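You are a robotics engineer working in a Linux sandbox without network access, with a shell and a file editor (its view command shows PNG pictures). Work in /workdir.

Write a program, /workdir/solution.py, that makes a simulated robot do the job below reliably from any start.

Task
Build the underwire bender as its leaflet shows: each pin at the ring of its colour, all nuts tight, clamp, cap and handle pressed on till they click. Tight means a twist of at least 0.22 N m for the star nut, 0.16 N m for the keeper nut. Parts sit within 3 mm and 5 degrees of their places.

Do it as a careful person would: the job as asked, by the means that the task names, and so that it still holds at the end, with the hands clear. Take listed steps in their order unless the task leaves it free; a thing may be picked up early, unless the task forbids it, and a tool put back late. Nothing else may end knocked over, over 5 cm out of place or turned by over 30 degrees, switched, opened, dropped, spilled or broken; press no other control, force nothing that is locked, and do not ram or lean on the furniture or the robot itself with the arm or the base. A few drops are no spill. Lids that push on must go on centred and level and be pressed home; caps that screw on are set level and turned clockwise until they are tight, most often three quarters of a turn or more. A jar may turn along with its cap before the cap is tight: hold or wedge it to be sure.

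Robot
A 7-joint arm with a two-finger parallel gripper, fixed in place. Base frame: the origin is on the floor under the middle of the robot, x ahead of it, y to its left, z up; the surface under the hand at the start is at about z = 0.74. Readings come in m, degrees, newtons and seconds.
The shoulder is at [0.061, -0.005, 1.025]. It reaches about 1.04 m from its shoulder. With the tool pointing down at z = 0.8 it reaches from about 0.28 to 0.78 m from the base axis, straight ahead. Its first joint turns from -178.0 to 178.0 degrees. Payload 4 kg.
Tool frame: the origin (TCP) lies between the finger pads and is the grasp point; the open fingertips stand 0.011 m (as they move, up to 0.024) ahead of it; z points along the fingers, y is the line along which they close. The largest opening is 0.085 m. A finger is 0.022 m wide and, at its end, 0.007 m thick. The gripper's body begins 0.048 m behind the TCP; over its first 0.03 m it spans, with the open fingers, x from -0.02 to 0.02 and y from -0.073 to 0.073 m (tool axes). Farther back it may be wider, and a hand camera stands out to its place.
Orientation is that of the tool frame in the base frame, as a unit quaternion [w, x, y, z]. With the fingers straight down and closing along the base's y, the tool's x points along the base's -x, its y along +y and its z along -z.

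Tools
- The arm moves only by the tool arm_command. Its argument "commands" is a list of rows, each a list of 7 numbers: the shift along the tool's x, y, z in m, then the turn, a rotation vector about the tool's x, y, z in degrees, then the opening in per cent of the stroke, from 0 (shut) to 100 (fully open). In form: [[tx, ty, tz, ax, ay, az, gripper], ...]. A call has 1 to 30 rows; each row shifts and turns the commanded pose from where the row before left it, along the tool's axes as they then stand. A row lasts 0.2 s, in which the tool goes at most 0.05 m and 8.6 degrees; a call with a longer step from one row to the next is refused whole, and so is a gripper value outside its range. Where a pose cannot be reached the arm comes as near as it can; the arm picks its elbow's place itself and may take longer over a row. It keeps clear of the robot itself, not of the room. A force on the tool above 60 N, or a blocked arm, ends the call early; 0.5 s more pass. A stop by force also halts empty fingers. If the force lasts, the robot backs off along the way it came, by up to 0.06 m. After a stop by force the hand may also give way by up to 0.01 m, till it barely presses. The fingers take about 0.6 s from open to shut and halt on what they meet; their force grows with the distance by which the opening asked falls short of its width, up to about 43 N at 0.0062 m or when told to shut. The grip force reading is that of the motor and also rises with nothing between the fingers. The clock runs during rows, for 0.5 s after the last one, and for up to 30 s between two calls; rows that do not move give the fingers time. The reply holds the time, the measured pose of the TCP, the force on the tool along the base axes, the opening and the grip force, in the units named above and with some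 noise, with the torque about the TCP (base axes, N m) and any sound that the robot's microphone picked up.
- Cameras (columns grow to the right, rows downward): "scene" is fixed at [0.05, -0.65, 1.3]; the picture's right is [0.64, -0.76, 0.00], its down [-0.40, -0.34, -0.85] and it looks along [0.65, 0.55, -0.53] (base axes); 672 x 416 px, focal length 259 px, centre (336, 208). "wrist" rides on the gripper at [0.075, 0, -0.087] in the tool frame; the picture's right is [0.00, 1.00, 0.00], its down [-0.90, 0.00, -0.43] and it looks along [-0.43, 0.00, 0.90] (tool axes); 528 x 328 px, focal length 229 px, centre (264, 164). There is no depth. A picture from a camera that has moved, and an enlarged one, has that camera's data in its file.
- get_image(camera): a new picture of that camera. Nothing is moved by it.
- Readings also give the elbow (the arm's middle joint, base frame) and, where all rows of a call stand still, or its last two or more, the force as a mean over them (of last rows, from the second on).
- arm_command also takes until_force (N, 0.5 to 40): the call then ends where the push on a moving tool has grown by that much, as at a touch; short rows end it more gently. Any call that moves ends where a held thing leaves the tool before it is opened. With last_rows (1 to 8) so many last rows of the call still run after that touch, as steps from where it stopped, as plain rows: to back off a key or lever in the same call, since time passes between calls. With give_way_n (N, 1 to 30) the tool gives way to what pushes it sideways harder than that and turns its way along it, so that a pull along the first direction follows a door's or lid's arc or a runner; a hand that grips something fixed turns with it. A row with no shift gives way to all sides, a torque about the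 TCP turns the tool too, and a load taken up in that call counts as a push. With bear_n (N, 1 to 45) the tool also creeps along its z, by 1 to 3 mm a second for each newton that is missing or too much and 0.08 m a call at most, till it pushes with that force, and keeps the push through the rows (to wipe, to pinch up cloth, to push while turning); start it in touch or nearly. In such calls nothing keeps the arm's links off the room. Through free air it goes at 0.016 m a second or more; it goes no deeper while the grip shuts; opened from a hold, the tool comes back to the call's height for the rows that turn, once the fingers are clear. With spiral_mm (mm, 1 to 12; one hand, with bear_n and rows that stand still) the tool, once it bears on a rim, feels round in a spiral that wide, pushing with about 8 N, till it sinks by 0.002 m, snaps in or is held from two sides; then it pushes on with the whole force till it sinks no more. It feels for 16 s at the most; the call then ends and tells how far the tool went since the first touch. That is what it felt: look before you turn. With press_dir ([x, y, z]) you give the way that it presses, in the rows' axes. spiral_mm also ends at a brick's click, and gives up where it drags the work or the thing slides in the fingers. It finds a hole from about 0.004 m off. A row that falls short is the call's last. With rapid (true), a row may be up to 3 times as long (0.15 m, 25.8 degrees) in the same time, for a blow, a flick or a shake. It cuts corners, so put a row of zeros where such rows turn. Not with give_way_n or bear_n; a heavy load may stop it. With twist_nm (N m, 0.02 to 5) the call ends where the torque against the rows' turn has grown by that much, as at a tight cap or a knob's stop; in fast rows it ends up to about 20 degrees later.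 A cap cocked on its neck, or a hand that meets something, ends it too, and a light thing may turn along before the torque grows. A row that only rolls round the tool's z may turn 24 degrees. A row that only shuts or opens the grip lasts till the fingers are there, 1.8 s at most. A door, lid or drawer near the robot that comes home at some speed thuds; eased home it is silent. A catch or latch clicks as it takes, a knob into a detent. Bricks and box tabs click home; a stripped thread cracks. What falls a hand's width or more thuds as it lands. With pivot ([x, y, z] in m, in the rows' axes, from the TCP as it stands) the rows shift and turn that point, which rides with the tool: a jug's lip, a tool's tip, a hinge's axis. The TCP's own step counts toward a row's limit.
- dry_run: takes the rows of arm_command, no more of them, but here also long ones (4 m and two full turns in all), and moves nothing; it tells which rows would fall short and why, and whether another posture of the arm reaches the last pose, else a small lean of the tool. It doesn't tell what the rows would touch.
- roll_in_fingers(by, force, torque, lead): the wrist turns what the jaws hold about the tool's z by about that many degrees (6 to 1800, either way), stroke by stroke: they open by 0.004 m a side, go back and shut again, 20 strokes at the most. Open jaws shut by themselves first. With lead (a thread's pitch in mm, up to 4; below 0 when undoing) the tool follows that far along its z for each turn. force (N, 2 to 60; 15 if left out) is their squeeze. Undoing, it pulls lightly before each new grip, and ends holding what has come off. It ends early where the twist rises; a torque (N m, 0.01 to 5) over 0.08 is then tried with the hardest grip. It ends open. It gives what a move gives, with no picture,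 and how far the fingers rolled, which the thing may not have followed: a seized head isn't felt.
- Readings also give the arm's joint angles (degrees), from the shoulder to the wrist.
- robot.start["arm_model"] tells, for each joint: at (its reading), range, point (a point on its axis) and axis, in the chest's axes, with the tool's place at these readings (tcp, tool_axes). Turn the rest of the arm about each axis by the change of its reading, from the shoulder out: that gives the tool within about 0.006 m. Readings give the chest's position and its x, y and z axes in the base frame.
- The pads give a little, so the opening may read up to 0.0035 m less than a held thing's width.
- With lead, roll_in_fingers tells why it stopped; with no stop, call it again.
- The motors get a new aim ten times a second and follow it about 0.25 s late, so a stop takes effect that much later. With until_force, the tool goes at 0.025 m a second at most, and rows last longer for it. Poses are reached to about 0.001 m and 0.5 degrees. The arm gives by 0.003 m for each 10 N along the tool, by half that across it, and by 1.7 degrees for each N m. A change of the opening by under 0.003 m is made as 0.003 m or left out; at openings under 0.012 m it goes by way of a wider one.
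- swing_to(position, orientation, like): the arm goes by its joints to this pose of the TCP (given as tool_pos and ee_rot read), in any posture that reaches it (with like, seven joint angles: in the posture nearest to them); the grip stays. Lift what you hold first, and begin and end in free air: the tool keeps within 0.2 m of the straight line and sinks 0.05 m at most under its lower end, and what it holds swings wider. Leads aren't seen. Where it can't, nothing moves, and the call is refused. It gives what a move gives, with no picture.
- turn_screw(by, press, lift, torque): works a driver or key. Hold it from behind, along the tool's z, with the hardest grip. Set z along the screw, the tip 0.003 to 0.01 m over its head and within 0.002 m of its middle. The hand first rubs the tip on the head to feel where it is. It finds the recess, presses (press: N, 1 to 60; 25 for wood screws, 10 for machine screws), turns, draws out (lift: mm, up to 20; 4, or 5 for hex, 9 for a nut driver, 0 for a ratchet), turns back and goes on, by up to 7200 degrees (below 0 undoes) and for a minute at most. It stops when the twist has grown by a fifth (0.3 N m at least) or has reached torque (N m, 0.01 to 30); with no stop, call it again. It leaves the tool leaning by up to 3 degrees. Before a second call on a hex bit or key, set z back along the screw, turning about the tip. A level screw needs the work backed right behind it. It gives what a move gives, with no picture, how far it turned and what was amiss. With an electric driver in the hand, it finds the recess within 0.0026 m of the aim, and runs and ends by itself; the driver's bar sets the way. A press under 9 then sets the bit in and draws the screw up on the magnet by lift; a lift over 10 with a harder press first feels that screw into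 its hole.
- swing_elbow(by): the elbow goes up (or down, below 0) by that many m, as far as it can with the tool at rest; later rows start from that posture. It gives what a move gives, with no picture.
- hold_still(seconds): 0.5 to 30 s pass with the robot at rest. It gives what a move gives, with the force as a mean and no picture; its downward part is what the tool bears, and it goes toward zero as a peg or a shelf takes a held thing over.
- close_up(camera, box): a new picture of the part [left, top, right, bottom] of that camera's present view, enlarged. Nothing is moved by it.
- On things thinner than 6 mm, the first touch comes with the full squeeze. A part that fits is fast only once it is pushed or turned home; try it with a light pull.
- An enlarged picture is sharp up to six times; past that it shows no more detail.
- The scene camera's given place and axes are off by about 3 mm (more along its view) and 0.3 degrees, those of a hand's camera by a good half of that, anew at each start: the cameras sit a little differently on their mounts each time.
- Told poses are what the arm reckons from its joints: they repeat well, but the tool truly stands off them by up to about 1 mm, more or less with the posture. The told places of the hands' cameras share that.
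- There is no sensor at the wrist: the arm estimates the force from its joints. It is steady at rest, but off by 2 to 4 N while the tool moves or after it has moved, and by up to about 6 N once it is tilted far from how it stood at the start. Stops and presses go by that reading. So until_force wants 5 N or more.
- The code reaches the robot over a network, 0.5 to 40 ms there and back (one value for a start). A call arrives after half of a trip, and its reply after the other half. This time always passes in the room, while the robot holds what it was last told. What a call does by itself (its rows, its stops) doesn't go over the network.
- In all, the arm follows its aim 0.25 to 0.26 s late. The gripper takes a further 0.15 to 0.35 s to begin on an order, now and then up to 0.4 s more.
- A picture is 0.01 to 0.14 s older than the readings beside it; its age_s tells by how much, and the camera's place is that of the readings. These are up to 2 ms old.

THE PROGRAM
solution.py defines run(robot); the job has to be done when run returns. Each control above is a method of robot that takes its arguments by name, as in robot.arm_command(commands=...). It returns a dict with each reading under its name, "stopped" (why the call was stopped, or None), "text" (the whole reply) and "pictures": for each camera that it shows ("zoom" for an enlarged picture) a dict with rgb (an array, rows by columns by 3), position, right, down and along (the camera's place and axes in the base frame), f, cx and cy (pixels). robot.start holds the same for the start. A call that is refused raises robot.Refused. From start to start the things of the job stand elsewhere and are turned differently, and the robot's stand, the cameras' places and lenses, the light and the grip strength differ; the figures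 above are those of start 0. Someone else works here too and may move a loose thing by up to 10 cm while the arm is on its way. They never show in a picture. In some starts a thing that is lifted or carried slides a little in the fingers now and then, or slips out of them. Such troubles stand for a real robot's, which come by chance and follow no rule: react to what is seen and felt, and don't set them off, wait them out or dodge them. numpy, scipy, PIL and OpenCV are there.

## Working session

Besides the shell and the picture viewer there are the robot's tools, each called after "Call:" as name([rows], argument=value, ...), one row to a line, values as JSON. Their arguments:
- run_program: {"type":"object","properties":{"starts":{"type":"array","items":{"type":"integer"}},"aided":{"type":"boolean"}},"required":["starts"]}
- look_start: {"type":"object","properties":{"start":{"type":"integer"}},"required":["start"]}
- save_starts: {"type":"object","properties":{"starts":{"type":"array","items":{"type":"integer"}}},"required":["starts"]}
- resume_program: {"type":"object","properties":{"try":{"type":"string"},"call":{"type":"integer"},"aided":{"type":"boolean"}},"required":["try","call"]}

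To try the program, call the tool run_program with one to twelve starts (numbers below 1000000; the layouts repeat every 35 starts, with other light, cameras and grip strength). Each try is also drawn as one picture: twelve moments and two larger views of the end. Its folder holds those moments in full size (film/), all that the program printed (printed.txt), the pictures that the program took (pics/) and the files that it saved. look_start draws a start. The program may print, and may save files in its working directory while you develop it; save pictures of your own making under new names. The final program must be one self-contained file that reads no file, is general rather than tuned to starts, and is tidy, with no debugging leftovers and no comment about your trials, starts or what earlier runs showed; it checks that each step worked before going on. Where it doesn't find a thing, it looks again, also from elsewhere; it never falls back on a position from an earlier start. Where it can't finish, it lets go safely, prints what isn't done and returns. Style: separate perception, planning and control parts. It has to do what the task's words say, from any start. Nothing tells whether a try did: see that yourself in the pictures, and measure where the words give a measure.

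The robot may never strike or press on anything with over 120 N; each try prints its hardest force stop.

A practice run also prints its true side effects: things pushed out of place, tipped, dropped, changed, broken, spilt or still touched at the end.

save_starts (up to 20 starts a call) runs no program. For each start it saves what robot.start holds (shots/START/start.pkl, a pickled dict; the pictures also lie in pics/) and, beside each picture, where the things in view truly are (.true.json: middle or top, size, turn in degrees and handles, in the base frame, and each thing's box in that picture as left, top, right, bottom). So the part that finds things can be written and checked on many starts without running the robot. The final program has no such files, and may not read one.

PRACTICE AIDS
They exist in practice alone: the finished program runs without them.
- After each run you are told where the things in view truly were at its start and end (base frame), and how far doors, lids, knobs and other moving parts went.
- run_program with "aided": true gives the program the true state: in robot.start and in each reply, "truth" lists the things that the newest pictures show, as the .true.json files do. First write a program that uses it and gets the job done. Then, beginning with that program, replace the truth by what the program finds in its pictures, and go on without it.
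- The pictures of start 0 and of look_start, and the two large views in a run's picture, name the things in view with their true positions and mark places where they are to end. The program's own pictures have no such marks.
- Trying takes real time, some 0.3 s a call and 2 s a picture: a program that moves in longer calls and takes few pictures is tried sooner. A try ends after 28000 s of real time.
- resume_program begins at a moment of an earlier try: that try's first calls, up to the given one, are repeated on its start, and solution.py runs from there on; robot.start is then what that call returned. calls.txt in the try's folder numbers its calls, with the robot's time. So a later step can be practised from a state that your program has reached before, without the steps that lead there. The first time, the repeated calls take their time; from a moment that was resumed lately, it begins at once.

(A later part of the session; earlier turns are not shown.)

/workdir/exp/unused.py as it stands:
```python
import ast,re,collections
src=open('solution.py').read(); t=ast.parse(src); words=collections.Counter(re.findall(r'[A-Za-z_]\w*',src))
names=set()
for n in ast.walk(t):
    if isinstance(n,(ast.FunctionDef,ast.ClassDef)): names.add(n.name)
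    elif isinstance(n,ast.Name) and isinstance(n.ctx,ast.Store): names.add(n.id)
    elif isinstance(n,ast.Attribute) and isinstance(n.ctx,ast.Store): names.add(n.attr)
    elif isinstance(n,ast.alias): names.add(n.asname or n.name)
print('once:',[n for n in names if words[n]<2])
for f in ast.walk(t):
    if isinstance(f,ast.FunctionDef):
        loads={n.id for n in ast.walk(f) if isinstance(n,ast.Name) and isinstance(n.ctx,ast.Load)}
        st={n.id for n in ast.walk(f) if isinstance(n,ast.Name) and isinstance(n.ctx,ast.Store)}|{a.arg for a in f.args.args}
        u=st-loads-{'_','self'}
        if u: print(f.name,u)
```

View /workdir/v.png

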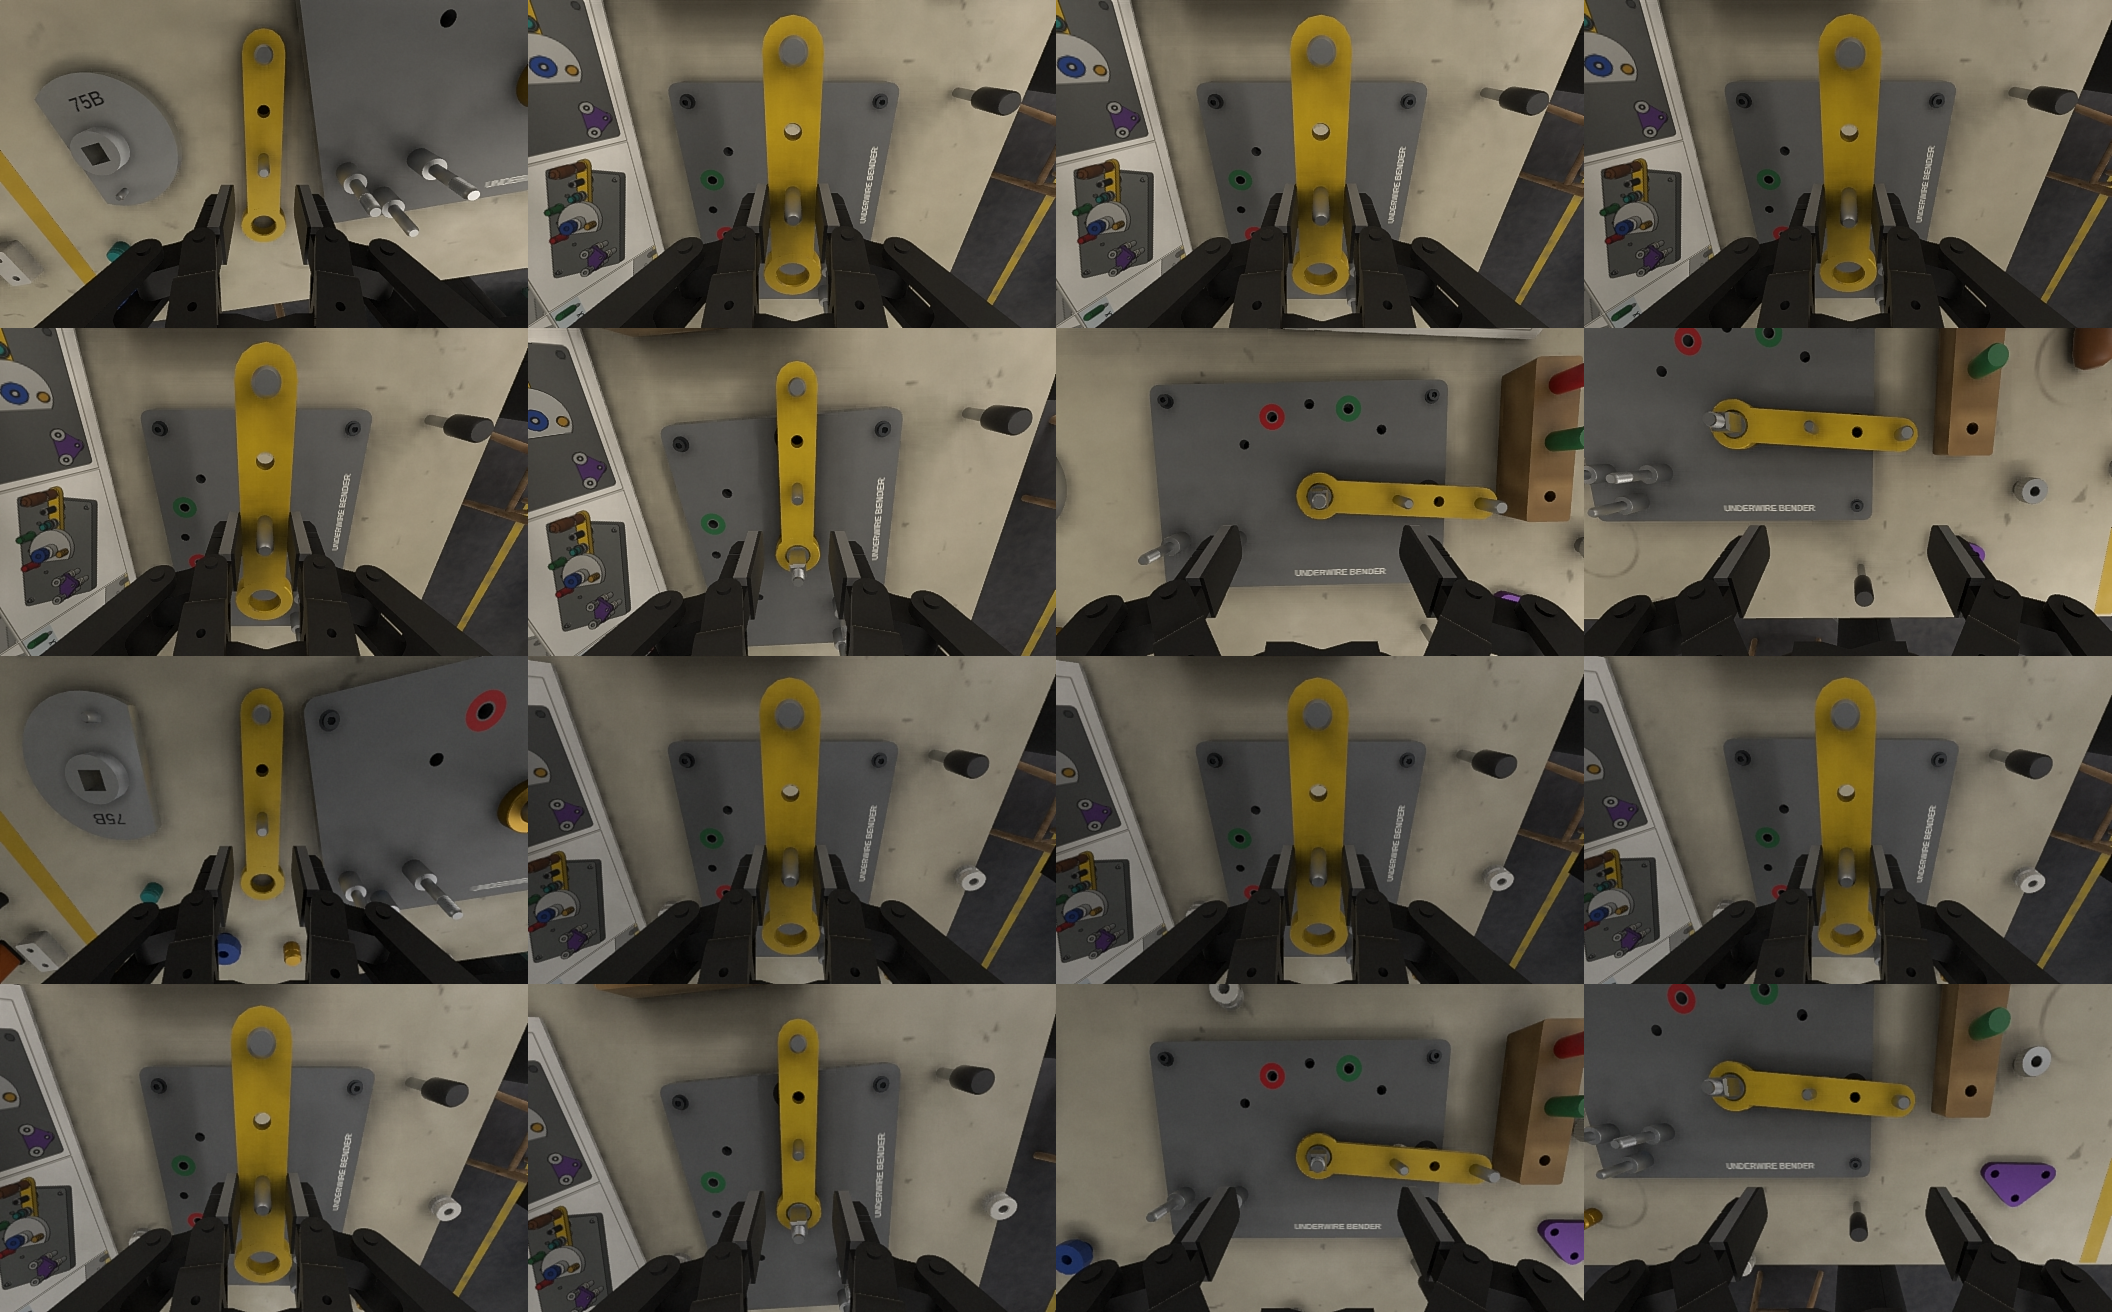

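```bash
cd /workdir; ls; ls src exp; wc -l src/*; ls tries 2>/dev/null | tail -20
```

```text
build.py
dev.py
exp
lay.py
lg
mont.py
pics
ra
runs
shots
sol_034.py
sol_036.py
solution.py
src
src_bak_026
src_bak_028
src_bak_030
src_bak_031
src_bak_034
src_bak_036
src_old1
start0
v
v.png
xa
exp:
base0.py
blob.py
blobbed.py
chaos.py
close1.py
close2.py
col.py
data.py
direct.py
e1.py
edge.py
ex1.py
exall.py
find.py
findsum.py
flip.py
he.py
hold2.py
inv.py
inv2.py
layouts.py
leaf.py
lean.py
lean2.py
log.py
m1.py
m10.py
m2.py
m3.py
m4.py
m5.py
m6.py
m7.py
m8.py
m9.py
mc.py
mem.py
mkresume.py
mv.py
mv1.txt
mv2.txt
mv3.txt
mv5.txt
n1.py
n25.py
nut1.py
nut2.py
nutbase.py
nutfit.py
o1.py
ov.py
ov2.py
ov3.py
p0.txt
p1.py
p1.txt
p2.py
p25.py
p3.py
p4.py
pad.py
patch.py
phys.py
plan.py
plan2.py
plate0.pkl
plate1.pkl
r141.py
refall.py
refind.py
resume.py
show.py
show2.py
state0.py
stats.py
sub.py
survey1.py
survey2.py
t1.py
t2.py
t3.py
t4.py
t5.py
t6.py
t7.py
t8.py
t9.py
tumble.py
twist.py
under.py
unused.py
v0.py
v1.py

src:
a_head.py
b_kit.py
c_vision.py
d_scene.py
e_plan.py
f_grasp.py
g_control.py
h_job.py
   256 src/a_head.py
   211 src/b_kit.py
   317 src/c_vision.py
   440 src/d_scene.py
    67 src/e_plan.py
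   436 src/f_grasp.py
   211 src/g_control.py
   468 src/h_job.py
  2406 total
```

```bash
cd /workdir; cat src/g_control.py; cat src/h_job.py
```

```text
# ======================================================================== control

class Arm:
    """The robot's controls, in terms of tool poses in the base frame."""
    ROW_TURN, ROWS = 8.2, 30

    def __init__(self, robot):
        self.robot, self.reach = robot, Reach(robot.start)
        self.mount, self.opening, self.clicks = MOUNT, STROKE, 0
        self._read(robot.start)
        self.aim = self.pose
        picture = robot.start["pictures"]["wrist"]
        self.focal, self.frame_size = picture["f"], np.array(picture["rgb"].shape[1::-1], float)

    def _read(self, reply):
        w, x, y, z = reply["ee_rot"]
        self.pose = frame(reply["tool_pos"], Rotation.from_quat([x, y, z, w]).as_matrix())
        self.width, self.force, self.twist = reply["grip_width"], np.array(reply["force"]), reply["moment"][2]
        self.joints, self.stopped = reply["joint angles"], reply["stopped"]
        self.clicks += any(word in str(reply.get("heard")) for word in ("snap", "click"))

    def call(self, control, **arguments):
        try:
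            reply = getattr(self.robot, control)(**arguments)
        except self.robot.Refused as refusal:
            raise Trouble(f"{control} was refused: {refusal}") from refusal
        if "tool_pos" in reply:
            self._read(reply)
        return reply

    @property
    def holding(self):
        return self.opening == 0.0 and self.width > 2.0 * MM

    @property
    def row_shift(self):
        """The longest step; parts are carried gently."""
        return 0.025 if self.holding else 0.045

    def _row(self, shift=(0.0, 0.0, 0.0), rotation=(0.0, 0.0, 0.0)):
        return [float(value) for value in (*shift, *rotation, 100.0 * self.opening / STROKE)]

    def _rows(self, waypoints):
        """Rows through the waypoints, with the pose that each leads to; short hops are joined."""
        rows, at = [], self.aim
        for index, goal in enumerate(waypoints):
            if len(waypoints) > index + 1 and self._on_the_way(at, goal, waypoints[index + 1]):
                continue
            distance, angle = gap_between(at, goal)
            count = max(int(np.ceil(max(distance / self.row_shift, angle / self.ROW_TURN))), 1)
            shift = (goal[:3, 3] - at[:3, 3]) / count
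            rotation = Rotation.from_matrix(at[:3, :3].T @ goal[:3, :3]).as_rotvec() / count
            for _ in range(count):
                row = self._row(at[:3, :3].T @ shift, np.degrees(rotation))
                at = frame(at[:3, 3] + shift, at[:3, :3] @ cv2.Rodrigues(rotation)[0])
                rows.append((row, at))
        return rows

    def _on_the_way(self, at, via, goal):
        distance, angle = gap_between(at, goal)
        detour = gap_between(at, via)[0] + gap_between(via, goal)[0] - distance
        return distance < self.row_shift and angle < self.ROW_TURN and detour < 0.1 * MM

    def _off_aim(self, distance, angle):
        return np.any(np.greater(gap_between(self.aim, self.pose), (distance, angle)))

    def follow(self, waypoints, rest=0, **options):
        """Moves through the waypoints and rests for so many rows; tells whether it came to the end of them."""
        rows = self._rows(waypoints)
        rows += [(self._row(), rows[-1][1])] * rest
        for first in range(0, len(rows), self.ROWS):
            batch = rows[first:first + self.ROWS]
            reply = self.call("arm_command", commands=[row for row, _ in batch], **options)
            self.aim = batch[-1][1]
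            if not self.stopped and any(key.startswith("out of reach") for key in reply) and self._off_aim(3.0 * MM, 2.0):
                self.stopped = "out of reach"
            if self.stopped:
                self.aim = self.pose
                return False
        return True

    def glide(self, waypoints, rest=3):
        """A move through free air, after which the reckoned aim is trimmed to the readings."""
        went = self.follow(waypoints, rest)
        if went and self._off_aim(8.0 * MM, 5.0):
            self.call("hold_still", seconds=1.0)
        arrived = went and not self._off_aim(8.0 * MM, 5.0)
        if not arrived or (rest and self._off_aim(1.2 * MM, 0.8)):
            self.aim = self.pose
        if not arrived:
            raise Trouble(f"a free move fell short ({self.stopped or 'it lags'})")

    def rise(self, height):
        self.glide([shifted(self.aim, height * UP)], rest=0)

    def trim(self, goal):
        """Takes out the small level offset that a move leaves."""
        for _ in range(3):
            offset = (goal[:3, 3] - self.pose[:3, 3]) * (1.0, 1.0, 0.0)
            if np.linalg.norm(offset) < 0.35 * MM:
                return
            self.glide([shifted(self.aim, offset)], rest=2)

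    def feel_down(self, z, force):
        """Goes straight down to a height or till it touches; gives how far above that height it ends."""
        self.follow([shifted(self.aim, (z - self.pose[2, 3]) * UP)], until_force=force)
        return self.pose[2, 3] - z

    def _down(self):
        return [float(value) for value in -self.pose[2, :3]]

    def spiral(self, width):
        """Feels round for a hole, bearing straight down."""
        self.call("arm_command", commands=[self._row()] * 5, bear_n=10.0, spiral_mm=width / MM, press_dir=self._down())
        self.aim = self.pose

    def sweep(self, stroke, bearing):
        """A slow, level stroke that ends early where something resists; with a force, it bears down on its way."""
        options = dict(bear_n=bearing, press_dir=self._down()) if bearing else {}
        self.follow([shifted(self.aim, stroke)], until_force=12.0 + bearing, **options)
        self.aim = self.pose

    def push_till_click(self, most):
        """Bears down harder and harder, till something clicks or up to that force, and eases off."""
        before, idle = self.clicks, self.force[2]
        for _ in range(20):
            went = self.follow([shifted(self.aim, -2.2 * MM * UP)], rest=2)
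            if not went or self.clicks > before or self.force[2] - min(idle, 3.0) > most:
                break
        self.follow([shifted(self.aim, (self.pose[2, 3] + 2.0 * MM - self.aim[2, 3]) * UP)], rest=1)

    def catch_thread(self):
        """Starts a nut, bearing down as it turns; tells from a light pull whether the thread has caught."""
        rows = [self._row()] * 4 + [self._row(rotation=(0.0, 0.0, 12.0))] * 8 + [self._row()] * 2
        self.call("arm_command", commands=rows, bear_n=8.0)
        self.aim, height = self.pose, self.pose[2, 3]
        self.follow([shifted(self.aim, 10.5 * MM * UP)], rest=3)
        caught = self.holding and self.pose[2, 3] - height < 2.0 * MM
        if caught:
            self.follow([shifted(self.aim, -7.0 * MM * UP)], rest=2)
        self.aim = self.pose
        return caught

    def roll(self, degrees, lead, torque):
        """Turns a nut stroke by stroke and ends open; tells whether the torque was reached."""
        self.call("roll_in_fingers", by=float(degrees), lead=lead, torque=torque)
        self.aim, self.opening = self.pose, self.width
        return "rose to the torque" in str(self.stopped)

    def _twist_after(self, degrees):
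        """Turns about the tool's axis and gives the mean of a few readings of the torque about the vertical."""
        self.follow([self.aim @ flat(0.0, 0.0, 0.0, degrees)], rest=2)
        return np.mean([self.twist] + [self.call("hold_still", seconds=0.5)["moment"][2] for _ in range(2)])

    def wring(self, least, most):
        """A last, slow stroke on a nut with the hardest grip, till the fingers slip or the torque is the most allowed.

        Tells whether the torque rose over the least; it is measured against a stroke with open fingers.
        """
        opening, peak = self.opening, 0.0
        self.glide([self.aim @ flat(0.0, 0.0, 0.0, -60.0)], rest=0)
        idle = np.mean([self._twist_after(5.0) for _ in range(3)])
        self.grip(0.0)
        for _ in range(10):
            twist = self._twist_after(5.0) - idle
            peak = max(peak, twist)
            if peak > most or (peak > 1.4 * least and twist < peak - least):
                break
        self.grip(opening)
        return peak > least

    def grip(self, opening):
        self.opening = float(np.clip(opening, 0.0, STROKE))
        self.call("arm_command", commands=[self._row()])

    def unwind(self):
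        """Turns the last joint back to the middle of its range."""
        self.glide([self.aim @ flat(0.0, 0.0, 0.0, share * self.joints[6]) for share in (0.25, 0.5, 0.75, 1.0)], rest=0)

    def ease_posture(self, bench_origin):
        """Brings the elbow up and the wrist back to where the planner takes them to be."""
        _, shoulder, swivel, _, forearm, wrist, hand = self.joints
        if shoulder < -10.0 or abs(swivel) > 60.0 or abs(forearm) > 140.0 or wrist < 0.0 or abs(hand) > 168.0:
            self.stand_by(self.reach.bearing(bench_origin[:3, 3]), bench_origin[2, 3])
        elif abs(swivel) > 20.0:
            self.call("swing_elbow", by=0.3)

    def stand_by(self, bearing, floor):
        """Goes up and takes an easy posture, looking down from high over the bench."""
        place = self.reach.shoulder + turn("z", bearing) @ (0.42, 0.0, 0.0)
        pose = frame((*place[:2], floor + 0.36), tool_rotation(bearing, CAMERA_TILT))
        self.follow([shifted(self.aim, max(pose[2, 3] - self.aim[2, 3], 0.0) * UP)])
        x, y, z, w = Rotation.from_matrix(pose[:3, :3]).as_quat().tolist()
        self.call("swing_to", position=pose[:3, 3].tolist(), orientation=[w, x, y, z],
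                  like=self.reach.joints([pose])[0].tolist())
        self.aim = self.pose

    def look(self, point=None, span=None):
        """A wrist picture; with a point and a span (m), enlarged to show that much around it."""
        zoom, size = 1.0, self.frame_size
        if span is not None:
            local = carry(inverse(self.pose @ self.mount), point)
            zoom = float(np.clip(size[1] * local[2] / (self.focal * span), 1.0, 6.0))
        if zoom > 1.1:
            half = size / zoom / 2.0
            middle = np.clip(size / 2.0 + self.focal * local[:2] / local[2], half, size - half)
            picture = self.call("close_up", camera="wrist", box=[*(middle - half).tolist(), *(middle + half).tolist()])
            return View(picture["pictures"]["zoom"], self.pose, self.mount, self.width)
        return View(self.call("get_image", camera="wrist")["pictures"]["wrist"], self.pose, self.mount, self.width)


# ======================================================================== the job

class Scout:
    """Takes the hand's camera round the bench to find the plate and the parts."""
    SURVEY = ((0.0, -0.02), (0.12, -0.15), (0.36, -0.15), (0.24, -0.02), (0.36, 0.11), (0.12, 0.11),
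              (-0.12, 0.11), (-0.36, 0.11), (-0.24, -0.02), (-0.36, -0.15), (-0.12, -0.15))
    AROUND = ((0.0, 0.0), (0.09, -0.06), (0.09, 0.08), (-0.09, 0.08), (-0.09, -0.06))
    WHOLE = np.array([(-0.54, -0.27), (0.52, 0.32)])
    CLOSE_SCORE, EXAMINED_SCORE, CERTAIN_SCORE = 0.36, 0.34, 0.46

    def __init__(self, arm):
        self.arm, self.searches, self.misses = arm, 0, 0
        self.bench = Bench(self._find_plate())
        self.planner = Planner(arm.reach, self.bench)

    def _find_plate(self):
        bearing = self.arm.reach.bearing(self.arm.pose[:3, 3])
        for swerve in (0.0, -30.0, 30.0, -60.0, 60.0):
            self.arm.stand_by(bearing + swerve, BENCH_HEIGHT)
            support, plate = find_plate(self.arm.look(), BENCH_HEIGHT)
            if support > 0.62:
                return plate
        raise Trouble("the base plate is not in sight")

    def _look_from(self, tools, point=None, span=None):
        views, self.arm.opening = [], STROKE
        for tool in tools:
            try:
                self.arm.glide(self.planner.route(self.arm.aim, tool, hand_boxes(STROKE)))
                views.append(self.arm.look(point, span))
                self.arm.ease_posture(self.bench.origin)
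            except Trouble:
                self.arm.stand_by(self.arm.reach.bearing(self.bench.plate[:3, 3]), self.bench.z)
        if not views:
            raise Trouble("the camera cannot be brought there")
        return views

    def _look_at(self, spots, height):
        return self._look_from([tool for x, y in spots
                                for tool in self.planner.viewpoints(carry(self.bench.origin, (x, y, 0.0)), height, 1)])

    def survey(self):
        """Maps the bench, and learns from the plate how the camera sits on the hand."""
        arm, bench = self.arm, self.bench
        views = self._look_at(self.SURVEY, 0.30)
        bench.base.pose = align(views, PLATE, bench.plate, on_bench(3.0 * MM, 1.0, 3.0 * MM))
        above = carry(bench.plate, (-0.02, -0.03, 0.12))
        tools = [frame(above, tool_rotation(arm.reach.bearing(above) + swerve)) for swerve in (-120, -40, 40, 120)]
        close = self._look_from([tool for tool in tools if arm.reach.slack([tool])[0] > 0.0])
        bench.base.pose, arm.mount = calibrate(views + close, bench.plate)
        bench.white = bench_colour(views, bench.plate)
        bench.find_rings(views + close)
        finder = Finder(views, bench, *self.WHOLE)
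        bench.top = finder.bench_top()
        bench.find_missing(finder, tumbled=False)
        bench.clutter = finder.clutter()

    def search(self, part):
        """Looks for a lost part round the place where it was last seen, then all over the bench; each time from other places."""
        bench, offset = self.bench, 0.035 * turn("z", 137.0 * self.searches)[0, :2] * bool(self.searches)
        areas = [(self.SURVEY + offset, 0.27, *self.WHOLE)]
        if part.last_seen is not None:
            centre = carry(inverse(bench.origin), part.last_seen)[:2]
            spots = np.clip(centre + offset + self.AROUND, (-0.42, -0.2), (0.4, 0.16))
            areas.insert(0, (spots, 0.22, centre - 0.17, centre + 0.17))
        self.searches += 1
        for spots, height, low, high in areas:
            views = self._look_at(spots, height)
            bench.recheck(views)
            finder = Finder([bench.account_for(view) for view in views], bench, low, high)
            for _ in range(3):
                bench.find_missing(finder, tumbled=True)
                if part.pose is None:
                    break
                finder.rule_out(part.name, part.middle)
                with contextlib.suppress(Trouble):
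                    return self.examine(part)
        self.misses += 1
        raise Trouble(f"the {part.name} is nowhere in sight")

    def examine(self, part):
        """Makes out from close by and from several sides how a part lies, and whether it is the part at all."""
        bench, guess, reach = self.bench, Sighting(0.0, part.name, part.pose), 0.5 * part.shape.size.max() + 0.025
        try:
            views = self._look_from(self.planner.viewpoints(part.middle, 0.13 + reach, 3), part.middle, 2.0 * reach)
< truncated lines 299-361 >
..., step.entry + 2.0, 3.0)]
        least = max(self.CLOSE_SCORE, 0.9 * max(seen.score for seen in found))
        part.pose = next((seen.pose for seen in found if seen.score >= least), None)
        part.last_seen = seat[:3, 3]
        return part.pose is not None


class Builder:
    """Carries out the leaflet's steps, checking each and trying again after a mishap."""
    ATTEMPTS, SEARCHES = 16, 5
    MOST_LEAN = {"loose": 45.0, "press": 10.0, "screw": 0.0}
    LIFT, LOOK_GAP = 26.0 * MM, 22.0 * MM
    TOUCH, MOST_PUSH = 8.0, 51.0

    def __init__(self, arm, scout):
        self.arm, self.scout, self.bench, self.planner = arm, scout, scout.bench, scout.planner
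        self.part = self.move = self.dropped = None
        self.staged, self.clicks = [], 0

    def carry_out(self, step):
        self.staged, self.clicks, self.scout.misses = [], self.arm.clicks, 0
        for _ in range(self.ATTEMPTS):
            if self.scout.misses >= self.SEARCHES:
                break
            try:
                self.free_hand(step)
                if self._attempt(step):
                    return
            except MISHAPS as trouble:
                print(f"{step.name}: {trouble}; trying again")
        raise Trouble(f"the {step.name} could not be fitted")

    def _attempt(self, step):
        """One go at a step; False where it only got the part into a better position."""
        part = next((part for part in self.bench.loose(step.name) if self._is_started(part, step)), None)
        tight = False
        if part is None:
            part, move, direct = self._choose(step)
            self._take(part, move)
            if not direct:
                self._set_down()
                self.staged.append(part)
                return False
            self._insert(step)
            tight = step.fit == "screw" and self._tighten(step)
            self._let_go(step)
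        elif step.fit == "screw":
            self._grasp(part, self._move_to_seat(part, step))
            tight = self._tighten(step)
            self._let_go(step)
        if step.fit == "press" and self.arm.clicks == self.clicks:
            self._press(part, step)
        if self._height(part, step) > 2.5 * MM or (step.fit == "screw" and not tight):
            raise Trouble("it is not home yet")
        part.seated = True
        if part.is_round:
            part.pose = self.bench.seat(step)
        return True

    def _height(self, part, step):
        """How far a part stands over its seat; infinite unless it is on the seat's line."""
        if part.pose is None:
            return np.inf
        offset = inverse(self.bench.seat(step)) @ part.pose
        askew = lean_of(offset) > 5.0 or (not part.is_round and abs(yaw_of(offset)) > 4.0)
        return np.inf if askew or np.linalg.norm(offset[:2, 3]) > 2.5 * MM else offset[2, 3]

    def _is_started(self, part, step):
        """Whether a part is already so far on its peg that it need not be taken off again."""
        return self._height(part, step) < {"loose": 2.5, "press": step.entry / 2.0, "screw": step.entry + 1.0}[step.fit] * MM

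    def _move_to_seat(self, part, step):
        rise, most_lean = step.entry * MM + self.LOOK_GAP, self.MOST_LEAN[step.fit]
        return self.planner.move(part, partial(self.planner.seating, part, self.bench.seat(step), rise, most_lean))

    def _locate(self, step):
        """The loose parts that a step may use. Whatever was dropped is looked for first, lest it lie in the way."""
        dropped, self.dropped, parts = self.dropped, None, self.bench.loose(step.name)
        if dropped is not None and dropped.pose is None:
            self.scout.search(dropped)
        if all(part.pose is None for part in parts):
            self.scout.search(parts[0])
        for part in parts:
            if part.pose is not None and part.doubtful:
                self.scout.examine(part)
        return [part for part in parts if part.pose is not None]

    def _choose(self, step):
        """The part to take next and a move for it, and whether that move ends on the step's seat."""
        planner, parts = self.planner, self._locate(step)

        def others(found):
            return [part for part in found if part not in parts + self.staged]

        options = [(others(planner.shut_in(step)), False), (parts, True)]
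        if sum(part in parts for part in self.staged) >= 3:
            options.append((others(planner.neighbours(self.bench.seat(step)[None, :3, 3], 0.09))[:2], False))
        for candidates, direct in options + [(parts, False), (others(planner.neighbours(parts[0].points, 0.035))[:2], False)]:
            moves = [(part, self._move_to_seat(part, step) if direct else planner.staging(part)) for part in candidates]
            moves = [(part, move, direct) for part, move in moves if move is not None]
            if moves:
                return min(moves, key=lambda choice: choice[1].cost)
        self._shove(parts[0])
        raise Trouble("the fingers could not get round it")

    def _shove(self, part):
        """Moves a part out of a tight place with the shut fingertips, if that can be done; it has to be found again."""
        arm, shove = self.arm, self.planner.shove(part)
        try:
            if shove is not None:
                self.planner.failures.append((part, shove.start))
                arm.grip(0.0)
                self._travel(shifted(shove.start, HOVER * UP))
                if arm.feel_down(shove.start[2, 3] - 2.0 * MM * shove.drags, 6.0) < 5.0 * MM:
                    arm.sweep(shove.stroke, 8.0 * shove.drags)
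                arm.rise(HOVER)
        finally:
            part.last_seen, part.pose = part.middle, None

    def _travel(self, goal):
        arm = self.arm
        boxes = hand_boxes(arm.width, arm.opening)
        if self.part is not None:
            boxes = np.vstack([hand_boxes(arm.width), load_box(self.part.shape, self.move.hold)])
        arm.glide(self.planner.route(arm.aim, goal, boxes, low=self.part is not None))

    def _grasp(self, part, move):
        arm, before = self.arm, part.pose
        if move is None:
            raise Trouble("the fingers cannot get at it")
        arm.opening = move.opening
        try:
            self._travel(shifted(move.pick, HOVER * UP))
        except Trouble:
            self.planner.failures.append((part, move.pick))
            raise
        self.scout.inspect(part)
        if np.any(np.greater(gap_between(before, part.pose), (6.0 * MM, 6.0))):
            raise Trouble("it has shifted")
        pick = part.pose @ inverse(before) @ move.pick
        arm.glide([shifted(pick, (HOVER - 5.0 * MM) * UP)], rest=0)
        is_down = any(arm.feel_down(pick[2, 3], self.TOUCH) < 2.0 * MM for _ in range(2))
        if is_down:
            arm.grip(0.0)
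        if not is_down or not -4.5 * MM < arm.width - move.pinch.width * MM < 2.5 * MM:
            self.planner.failures.append((part, pick))
            part.pose = None
            arm.grip(move.opening)
            arm.glide([shifted(pick, HOVER * UP)], rest=0)
            raise Trouble("the fingers did not close on it" if is_down else "the fingers met something on the way down")
        goal = move.place @ move.hold
        move.hold = squared_up(inverse(arm.pose) @ part.pose, move.pinch)
        move.place = goal @ inverse(move.hold)
        self.part, self.move, part.pose = part, move, None

    def _take(self, part, move):
        self._grasp(part, move)
        self.arm.rise(self.LIFT)

    def _carry(self, rise):
        """Brings the held part over its goal, and plans anew if it has slid in the fingers."""
        arm, part, move = self.arm, self.part, self.move
        for _ in range(3):
            if move.place is None:
                move.place = move.placing(move.pinch, move.hold)[1]
            if move.place is None:
                raise Trouble("it cannot be set down as it is held")
            self._travel(shifted(move.place, rise * UP))
            if not arm.holding:
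                raise Trouble("it has slipped out")
            goal, before = move.place @ move.hold, move.hold
            move.hold = self.scout.sight_hold(part, before)
            slide = np.linalg.norm(carry(move.hold, part.shape.middle) - carry(before, part.shape.middle))
            move.place = goal @ inverse(move.hold) if slide < 2.5 * MM and gap_between(before, move.hold)[1] < 4.0 else None
            if move.place is not None:
                return
        raise Trouble("it keeps sliding in the fingers")

    def _set_down(self):
        arm, part, move = self.arm, self.part, self.move
        self._carry(0.03)
        arm.glide([shifted(move.place, 8.0 * MM * UP)], rest=0)
        arm.feel_down(move.place[2, 3] - 1.5 * MM, 6.0)
        self._open()
        part.pose = settled(part.shape, move.place @ move.hold, self.bench.z)
        part.doubtful = part.pose[2, 2] < 0.9 or lean_of(move.place @ move.hold) > 6.0
        arm.rise(HOVER)

    def _open(self):
        self.arm.grip(max(self.move.opening, self.arm.width + 2.0 * MM))
        self.part.last_seen = carry(self.arm.pose @ self.move.hold, self.part.shape.middle)
        self.part = self.move = None

    def _insert(self, step):
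        """Lowers the held part on to its peg or into its hole."""
        arm, part, move = self.arm, self.part, self.move
        rise = step.entry * MM + self.LOOK_GAP
        for _ in range(3):
            self._carry(rise)
            entry, seat = self.scout.sight_seat(step, part, move.hold)
            if part.is_round:
                seat = seat @ flat(0.0, 0.0, 0.0, yaw_of(inverse(seat) @ move.place @ move.hold))
            move.place = seat @ inverse(move.hold)
            if step.fit == "screw":
                if np.linalg.norm(move.hold[:2, 3]) > 1.8 * MM or lean_of(move.hold) < 176.5:
                    raise Trouble("it is not in line with the hand")
                rotation = tool_rotation(tool_angles(move.place)[0])
                move.place = frame(seat[:3, 3] - rotation @ move.hold[:3, 3], rotation)
            if self._lower(step, seat[:3, 3] - entry):
                return
            arm.glide([shifted(arm.aim, (move.place[2, 3] + rise - arm.aim[2, 3]) * UP)], rest=0)
        raise Trouble("it does not go on")

    def _lower(self, step, sidestep):
        """Goes down by feel, with a sidestep once the tip is through a hole; tells whether the part got far enough."""
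        arm, home = self.arm, self.move.place[2, 3]
        ready = shifted(self.move.place, (step.entry + 3.0) * MM * UP - sidestep)
        arm.glide([ready])
        arm.trim(ready)

        def sink(height, leeway):
            if arm.feel_down(home + height, self.TOUCH) > leeway and arm.holding:
                arm.spiral(3.0 * MM)
                arm.feel_down(home + height, self.TOUCH)
            if not arm.holding:
                raise Trouble("it has slipped out")
            return arm.pose[2, 3] - home - height < leeway

        if step.through:
            if not sink((step.entry - 12.0) * MM, 3.0 * MM):
                return False
            arm.trim(self.move.place)
        is_on = sink(-MM, {"loose": 3.0, "press": step.entry / 2.0, "screw": step.entry + 3.0}[step.fit] * MM)
        return is_on and (step.fit != "screw" or arm.catch_thread())

    def _tighten(self, step):
        """Screws the nut between the fingers down; tells whether the twist has risen well over the least asked for."""
        arm, lowest = self.arm, self.move.place[2, 3] - 5.0 * MM
        for _ in range(8):
            turns = (arm.pose[2, 3] - lowest) / (step.lead * MM)
            stiff = arm.roll(np.clip(360.0 * turns, 90.0, 1800.0), step.lead, 1.5 * step.twist)
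            if (stiff or turns < 0.5) and arm.wring(1.15 * step.twist, 2.3 * step.twist):
                return True
            if turns < 0.5:
                break
        return False

    def _let_go(self, step):
        """Opens the fingers, draws back and looks whether the part has stayed on."""
        arm, part = self.arm, self.part
        self._open()
        arm.rise(step.entry * MM + 0.035)
        if step.fit == "screw":
            arm.unwind()
        if not self.scout.find_on_peg(part, step):
            raise Trouble("it has not stayed on")

    def _press(self, part, step):
        """Pushes a part home with the shut fingertips."""
        arm, tool = self.arm, self.planner.pressing(part)
        if tool is None or not self._is_started(part, step):
            raise Trouble("it cannot be pressed as it stands")
        arm.grip(0.0)
        self._travel(shifted(tool, 12.0 * MM * UP))
        arm.feel_down(tool[2, 3] - 4.0 * MM, 6.0)
        arm.push_till_click(self.MOST_PUSH)
        arm.rise(0.04)
        arm.grip(0.05)
        if not self.scout.find_on_peg(part, step) or arm.clicks == self.clicks:
            raise Trouble("it has not clicked")

    def free_hand(self, step):
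        """Sets down or looks after whatever a mishap has left in the fingers, and eases the arm's posture."""
        arm, part, move = self.arm, self.part, self.move
        for placing in self.planner.parkings(part, arm.pose[:3, 3], part.name not in PINS) if part is not None else []:
            if self.part is not None and arm.holding:
                move.placing, move.place = placing, None
                with contextlib.suppress(Trouble):
                    self._set_down()
        if self.part is not None and arm.holding:
            self._lay_aside()
        if self.part is not None:
            self.dropped = part
            self._open()
            arm.rise(HOVER)
            if np.linalg.norm((part.last_seen - self.bench.seat(step)[:3, 3])[:2]) < 0.02:
                self.scout.find_on_peg(part, step)
        arm.ease_posture(self.bench.origin)

    def _lay_aside(self):
        """Lowers the hand, over a free place if one can be reached, till whatever it holds touches something."""
        arm = self.arm
        self.planner.failures.append((self.part, self.move.pick))
        for _, spot in self.planner.spots(self.part, arm.pose[:3, 3]):
            with contextlib.suppress(Trouble):
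                self._travel(frame(spot + 0.09 * UP, tool_rotation(arm.reach.bearing(spot))))
                break
        arm.feel_down(self.bench.z, 6.0)


def run(robot):
    arm, builder, done = Arm(robot), None, 0
    try:
        scout = Scout(arm)
        scout.survey()
        builder = Builder(arm, scout)
        for step in STEPS:
            builder.carry_out(step)
            done += 1
        print("The bender is built.")
    except MISHAPS as trouble:
        print(f"Giving up: {trouble}. Not done: {', '.join(step.name for step in STEPS[done:])}.")
    try:
        if builder is not None:
            builder.free_hand(STEPS[min(done, len(STEPS) - 1)])
        arm.opening = STROKE
        arm.rise(0.08)
    except MISHAPS as trouble:
        print(f"The hand could not be drawn back further: {trouble}.")
```

```bash
cd /workdir; cat exp/nutbase.py exp/nut2.py; cat build.py; ls runs | tail -40; diff -r src src_bak_036
```

```text
np.set_printoptions(precision=2, suppress=True, linewidth=200)
def setup(robot):
    arm=Arm.__new__(Arm); arm.robot=robot; arm.mount,arm.opening,arm.clicks=MOUNT,0.0,0
    arm._read({'stopped':None,**robot.start}); arm.aim=arm.pose; arm.focal,arm.frame_size=229.0,np.array([528.,328.]); arm.zero=arm.pose.copy()
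    old=arm.call
    def call(control,**k):
        r=old(control,**k); arm.reply=r
        odd={x:r[x] for x in r if x not in ('stopped','text','time','tool_pos','ee_rot','force','moment','grip_width','grasp_force','joint angles','elbow','truth','pictures','chest position','chest axes',"joints allow a turn about the tool's z of") and r[x]!=''}
        if 'tool_pos' in r and not getattr(arm,'quiet',0): print('  %.1f'%r['time'],control[:9],[x for x in k if x!='commands'],(arm.pose-arm.zero)[:3,3]*1e3,'lean %.1f'%(180-lean_of(arm.pose)),'F',arm.force,'M %.2f'%arm.twist,'w %.1f'%(arm.width*1e3),'j7 %.0f'%arm.joints[6],(r['stopped'] or '')[:22])
        return r
    arm.call=call
    return arm
def snap(arm): arm.look(carry(arm.pose,(0,0,0.02)),0.06)
def run(robot):
    arm=setup(robot); top=arm.pose.copy()
    def back(off=(0,0)):
        arm.quiet=1; arm.glide([shifted(arm.aim,(top[2,3]+8*MM-arm.pose[2,3])*UP)],rest=1); g=shifted(top,np.array([*off,0])*MM); arm.glide([shifted(g,8*MM*UP),g]); arm.trim(g); arm.quiet=0
        print('at',off,(arm.pose-top)[:3,3]*1e3)
    for off in ((0,2.5),(-1.3,-0.2),(0,0)):
        back(off); arm.feel_down(top[2,3]-12*MM,8.0); c=arm.catch_thread(); print('CAUGHT',c)
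        if c: break
    arm.roll(200,1.25,0.24)
import glob,sys
text=''.join(open(f).read() for f in sorted(glob.glob('/workdir/src/[a-z]_*.py')))
for extra in sys.argv[1:]: text+='\n\n'+open(extra).read()
open('/workdir/solution.py','w').write(text)
compile(text,'solution.py','exec'); print(len(text.splitlines()),'lines')
030_start99
031_start110
031_start111
031_start113
031_start114
031_start115
031_start118
031_start120
031_start124
032_start118
033_start113
034_start140
034_start141
034_start142
034_start143
034_start144
034_start147
034_start151
034_start152
034_start154
034_start156
034_start157
034_start158
035_start141
036_start180
036_start181
036_start183
036_start184
036_start185
036_start188
036_start190
036_start194
036_start195
036_start196
036_start197
036_start198
037_start198
038_start198
039_start198
040_start198
diff -r src/g_control.py src_bak_036/g_control.py
134,145d133
<     def catch_thread(self):
<         """Starts a nut, bearing down as it turns; tells from a light pull whether the thread has caught."""
<         rows = [self._row()] * 4 + [self._row(rotation=(0.0, 0.0, 12.0))] * 8 + [self._row()] * 2
<         self.call("arm_command", commands=rows, bear_n=8.0)
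<         self.aim, height = self.pose, self.pose[2, 3]
<         self.follow([shifted(self.aim, 10.5 * MM * UP)], rest=3)
<         caught = self.holding and self.pose[2, 3] - height < 2.0 * MM
<         if caught:
<             self.follow([shifted(self.aim, -7.0 * MM * UP)], rest=2)
<         self.aim = self.pose
<         return caught
< 
diff -r src/h_job.py src_bak_036/h_job.py
219c219
<         return self._height(part, step) < {"loose": 2.5, "press": step.entry / 2.0, "screw": step.entry + 1.0}[step.fit] * MM
---
>         return self._height(part, step) < (2.5 if step.fit == "loose" else step.entry / 2.0) * MM
382,383c382
<         is_on = sink(-MM, {"loose": 3.0, "press": step.entry / 2.0, "screw": step.entry + 3.0}[step.fit] * MM)
<         return is_on and (step.fit != "screw" or arm.catch_thread())
---
>         return sink(-MM, {"loose": 3.0, "press": step.entry / 2.0, "screw": step.entry + 3.0}[step.fit] * MM)
```

```bash
cd /workdir; sed -n 108,135p runs/036_start198/calls.txt | cut -c1-220; sed -n 360,372p runs/036_start198/calls.txt | cut -c1-220; grep -n "star nut\|keeper nut" src/b_kit.py
```

```text
108 190.0 s close_up
109 192.1 s swing_elbow
110 195.5 s arm_command
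111 195.5 s close_up
112 196.2 s arm_command
113 198.6 s arm_command
114 199.9 s arm_command
115 200.8 s arm_command
116 205.5 s arm_command
117 205.5 s close_up
118 205.6 s get_image
119 207.0 s arm_command
120 208.1 s arm_command
121 209.2 s arm_command
122 210.3 s arm_command
123 274.4 s roll_in_fingers
124 334.6 s roll_in_fingers
125 389.5 s roll_in_fingers
126 391.6 s arm_command
127 392.8 s arm_command
128 393.8 s hold_still
129 394.8 s hold_still
130 395.9 s arm_command
131 396.9 s hold_still
132 397.9 s hold_still
133 399.0 s arm_command
134 400.0 s hold_still
135 401.0 s hold_still
360 739.7 s arm_command
361 744.9 s arm_command
362 744.9 s close_up
363 745.0 s get_image
364 746.4 s arm_command
365 747.5 s arm_command
366 748.6 s arm_command
367 749.8 s arm_command
368 750.7 s arm_command
369 772.9 s roll_in_fingers
370 774.9 s roll_in_fingers
371 776.9 s roll_in_fingers
372 778.9 s roll_in_fingers
57:    "star nut": Shape(Turned([(8.4, 0.0), (9.0, 0.6), (9.0, 8.0)], [(5.3, 0.0), (5.3, 8.0)]),
68:    "keeper nut": Shape(Turned([(7.4, 0.0), (8.0, 0.6), (8.0, 8.0)], [(4.9, 0.0), (4.3, 0.6), (4.3, 8.0)],
89:    "keeper plate": (0.73, 0.15, 0.124, -0.25), "star nut": (0.72, 0.14, -0.118, -0.345),
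94:    "guide roller": (1.1, 0.18, -0.015, -0.046), "keeper nut": (0.92, 0.25, -0.02, -0.056),
97:MIRRORING = {"keeper nut": 0.3, "thrust washer": 0.1, "wire clamp": 0.1}
99:TIPPED_LEANS = {"keeper nut": (64.0,), "star nut": (45.0,)}     # stepped parts may also rest on two rims
102:LOOK_ALIKES = ("bending roller", "guide roller", "keeper nut")
120:    "star nut": [Pinch((0, 0, 13), 33.0, 6.5)],
128:    "keeper nut": [Pinch((0, 0, 13), 23.5, 7.0)],
151:    Step("star nut", (0, 0, 40), 10, "screw", twist=0.22, lead=1.5),
158:    *[Step("keeper nut", (*stud, 39), 8, "screw", twist=0.16, lead=1.25) for stud in STUDS[:2]],
```

```bash
cd /workdir; sed -i 's/arm.roll(200,1.25,0.24)/arm.roll(200,1.5,0.33)/; s/for off in ((0,2.5),(-1.3,-0.2),(0,0))/for off in ((0,3.5),(0,0),(0,0))/' exp/nut2.py; cat exp/nut2.py; python3 build.py exp/nutbase.py exp/nut2.py
```

```text
def run(robot):
    arm=setup(robot); top=arm.pose.copy()
    def back(off=(0,0)):
        arm.quiet=1; arm.glide([shifted(arm.aim,(top[2,3]+8*MM-arm.pose[2,3])*UP)],rest=1); g=shifted(top,np.array([*off,0])*MM); arm.glide([shifted(g,8*MM*UP),g]); arm.trim(g); arm.quiet=0
        print('at',off,(arm.pose-top)[:3,3]*1e3)
    for off in ((0,3.5),(0,0),(0,0)):
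        back(off); arm.feel_down(top[2,3]-12*MM,8.0); c=arm.catch_thread(); print('CAUGHT',c)
        if c: break
    arm.roll(200,1.5,0.33)
2432 lines
```

Call:
resume_program(try="036_start198", call=121)

```text
start 198: the program ran to its end; ended at 253 s after 15 calls; force stops 0; side effects: none; picture: runs/041_start198/film.png
truly, at the start (base frame, m): thrust washer middle [0.62, 0.311, 0.744], turned -96.0 degrees; bending arm middle [0.52, 0.237, 0.757], turned -11.0 degrees; black lock pin middle [0.529, -0.116, 0.766], turned -40.0 degrees; green stop pin middle [0.609, -0.147, 0.78], turned -90.0 degrees; red stop pin middle [0.653, -0.147, 0.78], turned -90.0 degrees; wire former middle [0.787, 0.356, 0.751], turned -33.0 degrees; bending roller middle [0.542, 0.389, 0.747], turned -18.0 degrees; guide roller middle [0.412, 0.1, 0.747], turned -88.0 degrees; guide roller middle [0.426, 0.153, 0.747], turned -10.0 degrees; guide roller middle [0.49, -0.199, 0.747], turned -166.0 degrees; keeper plate middle [0.436, -0.047, 0.744], turned 104.0 degrees; star nut middle [0.533, 0.309, 0.749], turned -86.0 degrees; wire clamp middle [0.481, 0.303, 0.748], turned 28.0 degrees; roller cap middle [0.415, 0.412, 0.746], turned -24.0 degrees; arm handle middle [0.772, -0.217, 0.752], turned 108.0 degrees; keeper nut middle [0.471, -0.151, 0.749], turned -118.0 degrees
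truly, at the end (base frame, m): bending arm middle [0.569, -0.022, 0.781], turned -90.0 degrees; black lock pin middle [0.569, -0.056, 0.772], turned -80.0 degrees; green stop pin middle [0.609, -0.147, 0.78], turned -90.0 degrees; red stop pin middle [0.653, -0.147, 0.78], turned -90.0 degrees; wire former middle [0.569, 0.029, 0.785], turned -90.0 degrees; bending roller middle [0.542, 0.389, 0.747], turned -18.0 degrees; guide roller middle [0.412, 0.1, 0.747], turned -88.0 degrees; guide roller middle [0.426, 0.153, 0.747], turned -10.0 degrees; guide roller middle [0.49, -0.199, 0.747], turned -166.0 degrees; keeper plate middle [0.436, -0.047, 0.744], turned 104.0 degrees; star nut middle [0.569, 0.041, 0.813], turned -50.0 degrees; wire clamp middle [0.481, 0.303, 0.748], turned 28.0 degrees; arm handle middle [0.772, -0.217, 0.752], turned 108.0 degrees; keeper nut middle [0.471, -0.151, 0.749], turned -118.0 degrees; keeper nut middle [0.477, -0.244, 0.749], turned 157.0 degrees; underwire bender leaflet middle [0.808, 0.048, 0.873], turned -90.0 degrees
at (0, 3.5) [-0.2  3.6 -0.5]
  212.8 arm_comma ['until_force'] [-0.2  3.5 -3.6] lean 0.4 F [-1.3  0.2  0.5] M 0.14 w 33.3 j7 -12 stopped in row 1: the 
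  217.0 arm_comma ['bear_n'] [ 2.4  2.4 -3.6] lean 0.4 F [ 0.6 -1.8  8.4] M 0.12 w 33.3 j7 -90 
  218.3 arm_comma [] [0.1 3.1 2.1] lean 0.4 F [ 0.7 -0.5 -0.4] M 0.17 w 33.3 j7 -90 
CAUGHT False
at (0, 0) [-0.2 -0.3  0.2]
  227.3 arm_comma ['until_force'] [ 0.1 -0.4 -4.7] lean 0.2 F [-0.2 -0.2  0.5] M 0.03 w 33.3 j7 -10 stopped in row 1: the 
  231.5 arm_comma ['bear_n'] [ 0.9  0.5 -5.1] lean 0.2 F [-0.7  0.8  8.4] M 0.08 w 33.3 j7 -88 
  232.8 arm_comma [] [ 0.9  0.5 -5. ] lean 0.2 F [ 3.4  1.6 -9.3] M 0.06 w 33.3 j7 -88 
  233.9 arm_comma [] [ 0.9  0.5 -5.1] lean 0.2 F [1.2 1.  2.7] M 0.06 w 33.3 j7 -88 
CAUGHT True
  253.2 roll_in_f ['by', 'lead', 'torque'] [ 0.8 -0.7 -6. ] lean 0.5 F [-1.  -1.   0.7] M 0.11 w 50.1 j7 -101
```

```bash
cd /workdir; python3 build.py; python3 exp/unused.py; awk 'length>130' solution.py | wc -l; tail -22 solution.py; cp solution.py sol_042.py; rm -rf src_bak_042; cp -r src src_bak_042; grep -n "open(\|pickle\|truth\|savez\|imwrite" solution.py
```

```text
2406 lines
once: []
edges {'eye'}
0
        arm.feel_down(self.bench.z, 6.0)


def run(robot):
    arm, builder, done = Arm(robot), None, 0
    try:
        scout = Scout(arm)
        scout.survey()
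        builder = Builder(arm, scout)
        for step in STEPS:
            builder.carry_out(step)
            done += 1
        print("The bender is built.")
    except MISHAPS as trouble:
        print(f"Giving up: {trouble}. Not done: {', '.join(step.name for step in STEPS[done:])}.")
    try:
        if builder is not None:
            builder.free_hand(STEPS[min(done, len(STEPS) - 1)])
        arm.opening = STROKE
        arm.rise(0.08)
    except MISHAPS as trouble:
        print(f"The hand could not be drawn back further: {trouble}.")
2271:        self._open()
2276:    def _open(self):
2338:        self._open()
2371:            self._open()
```

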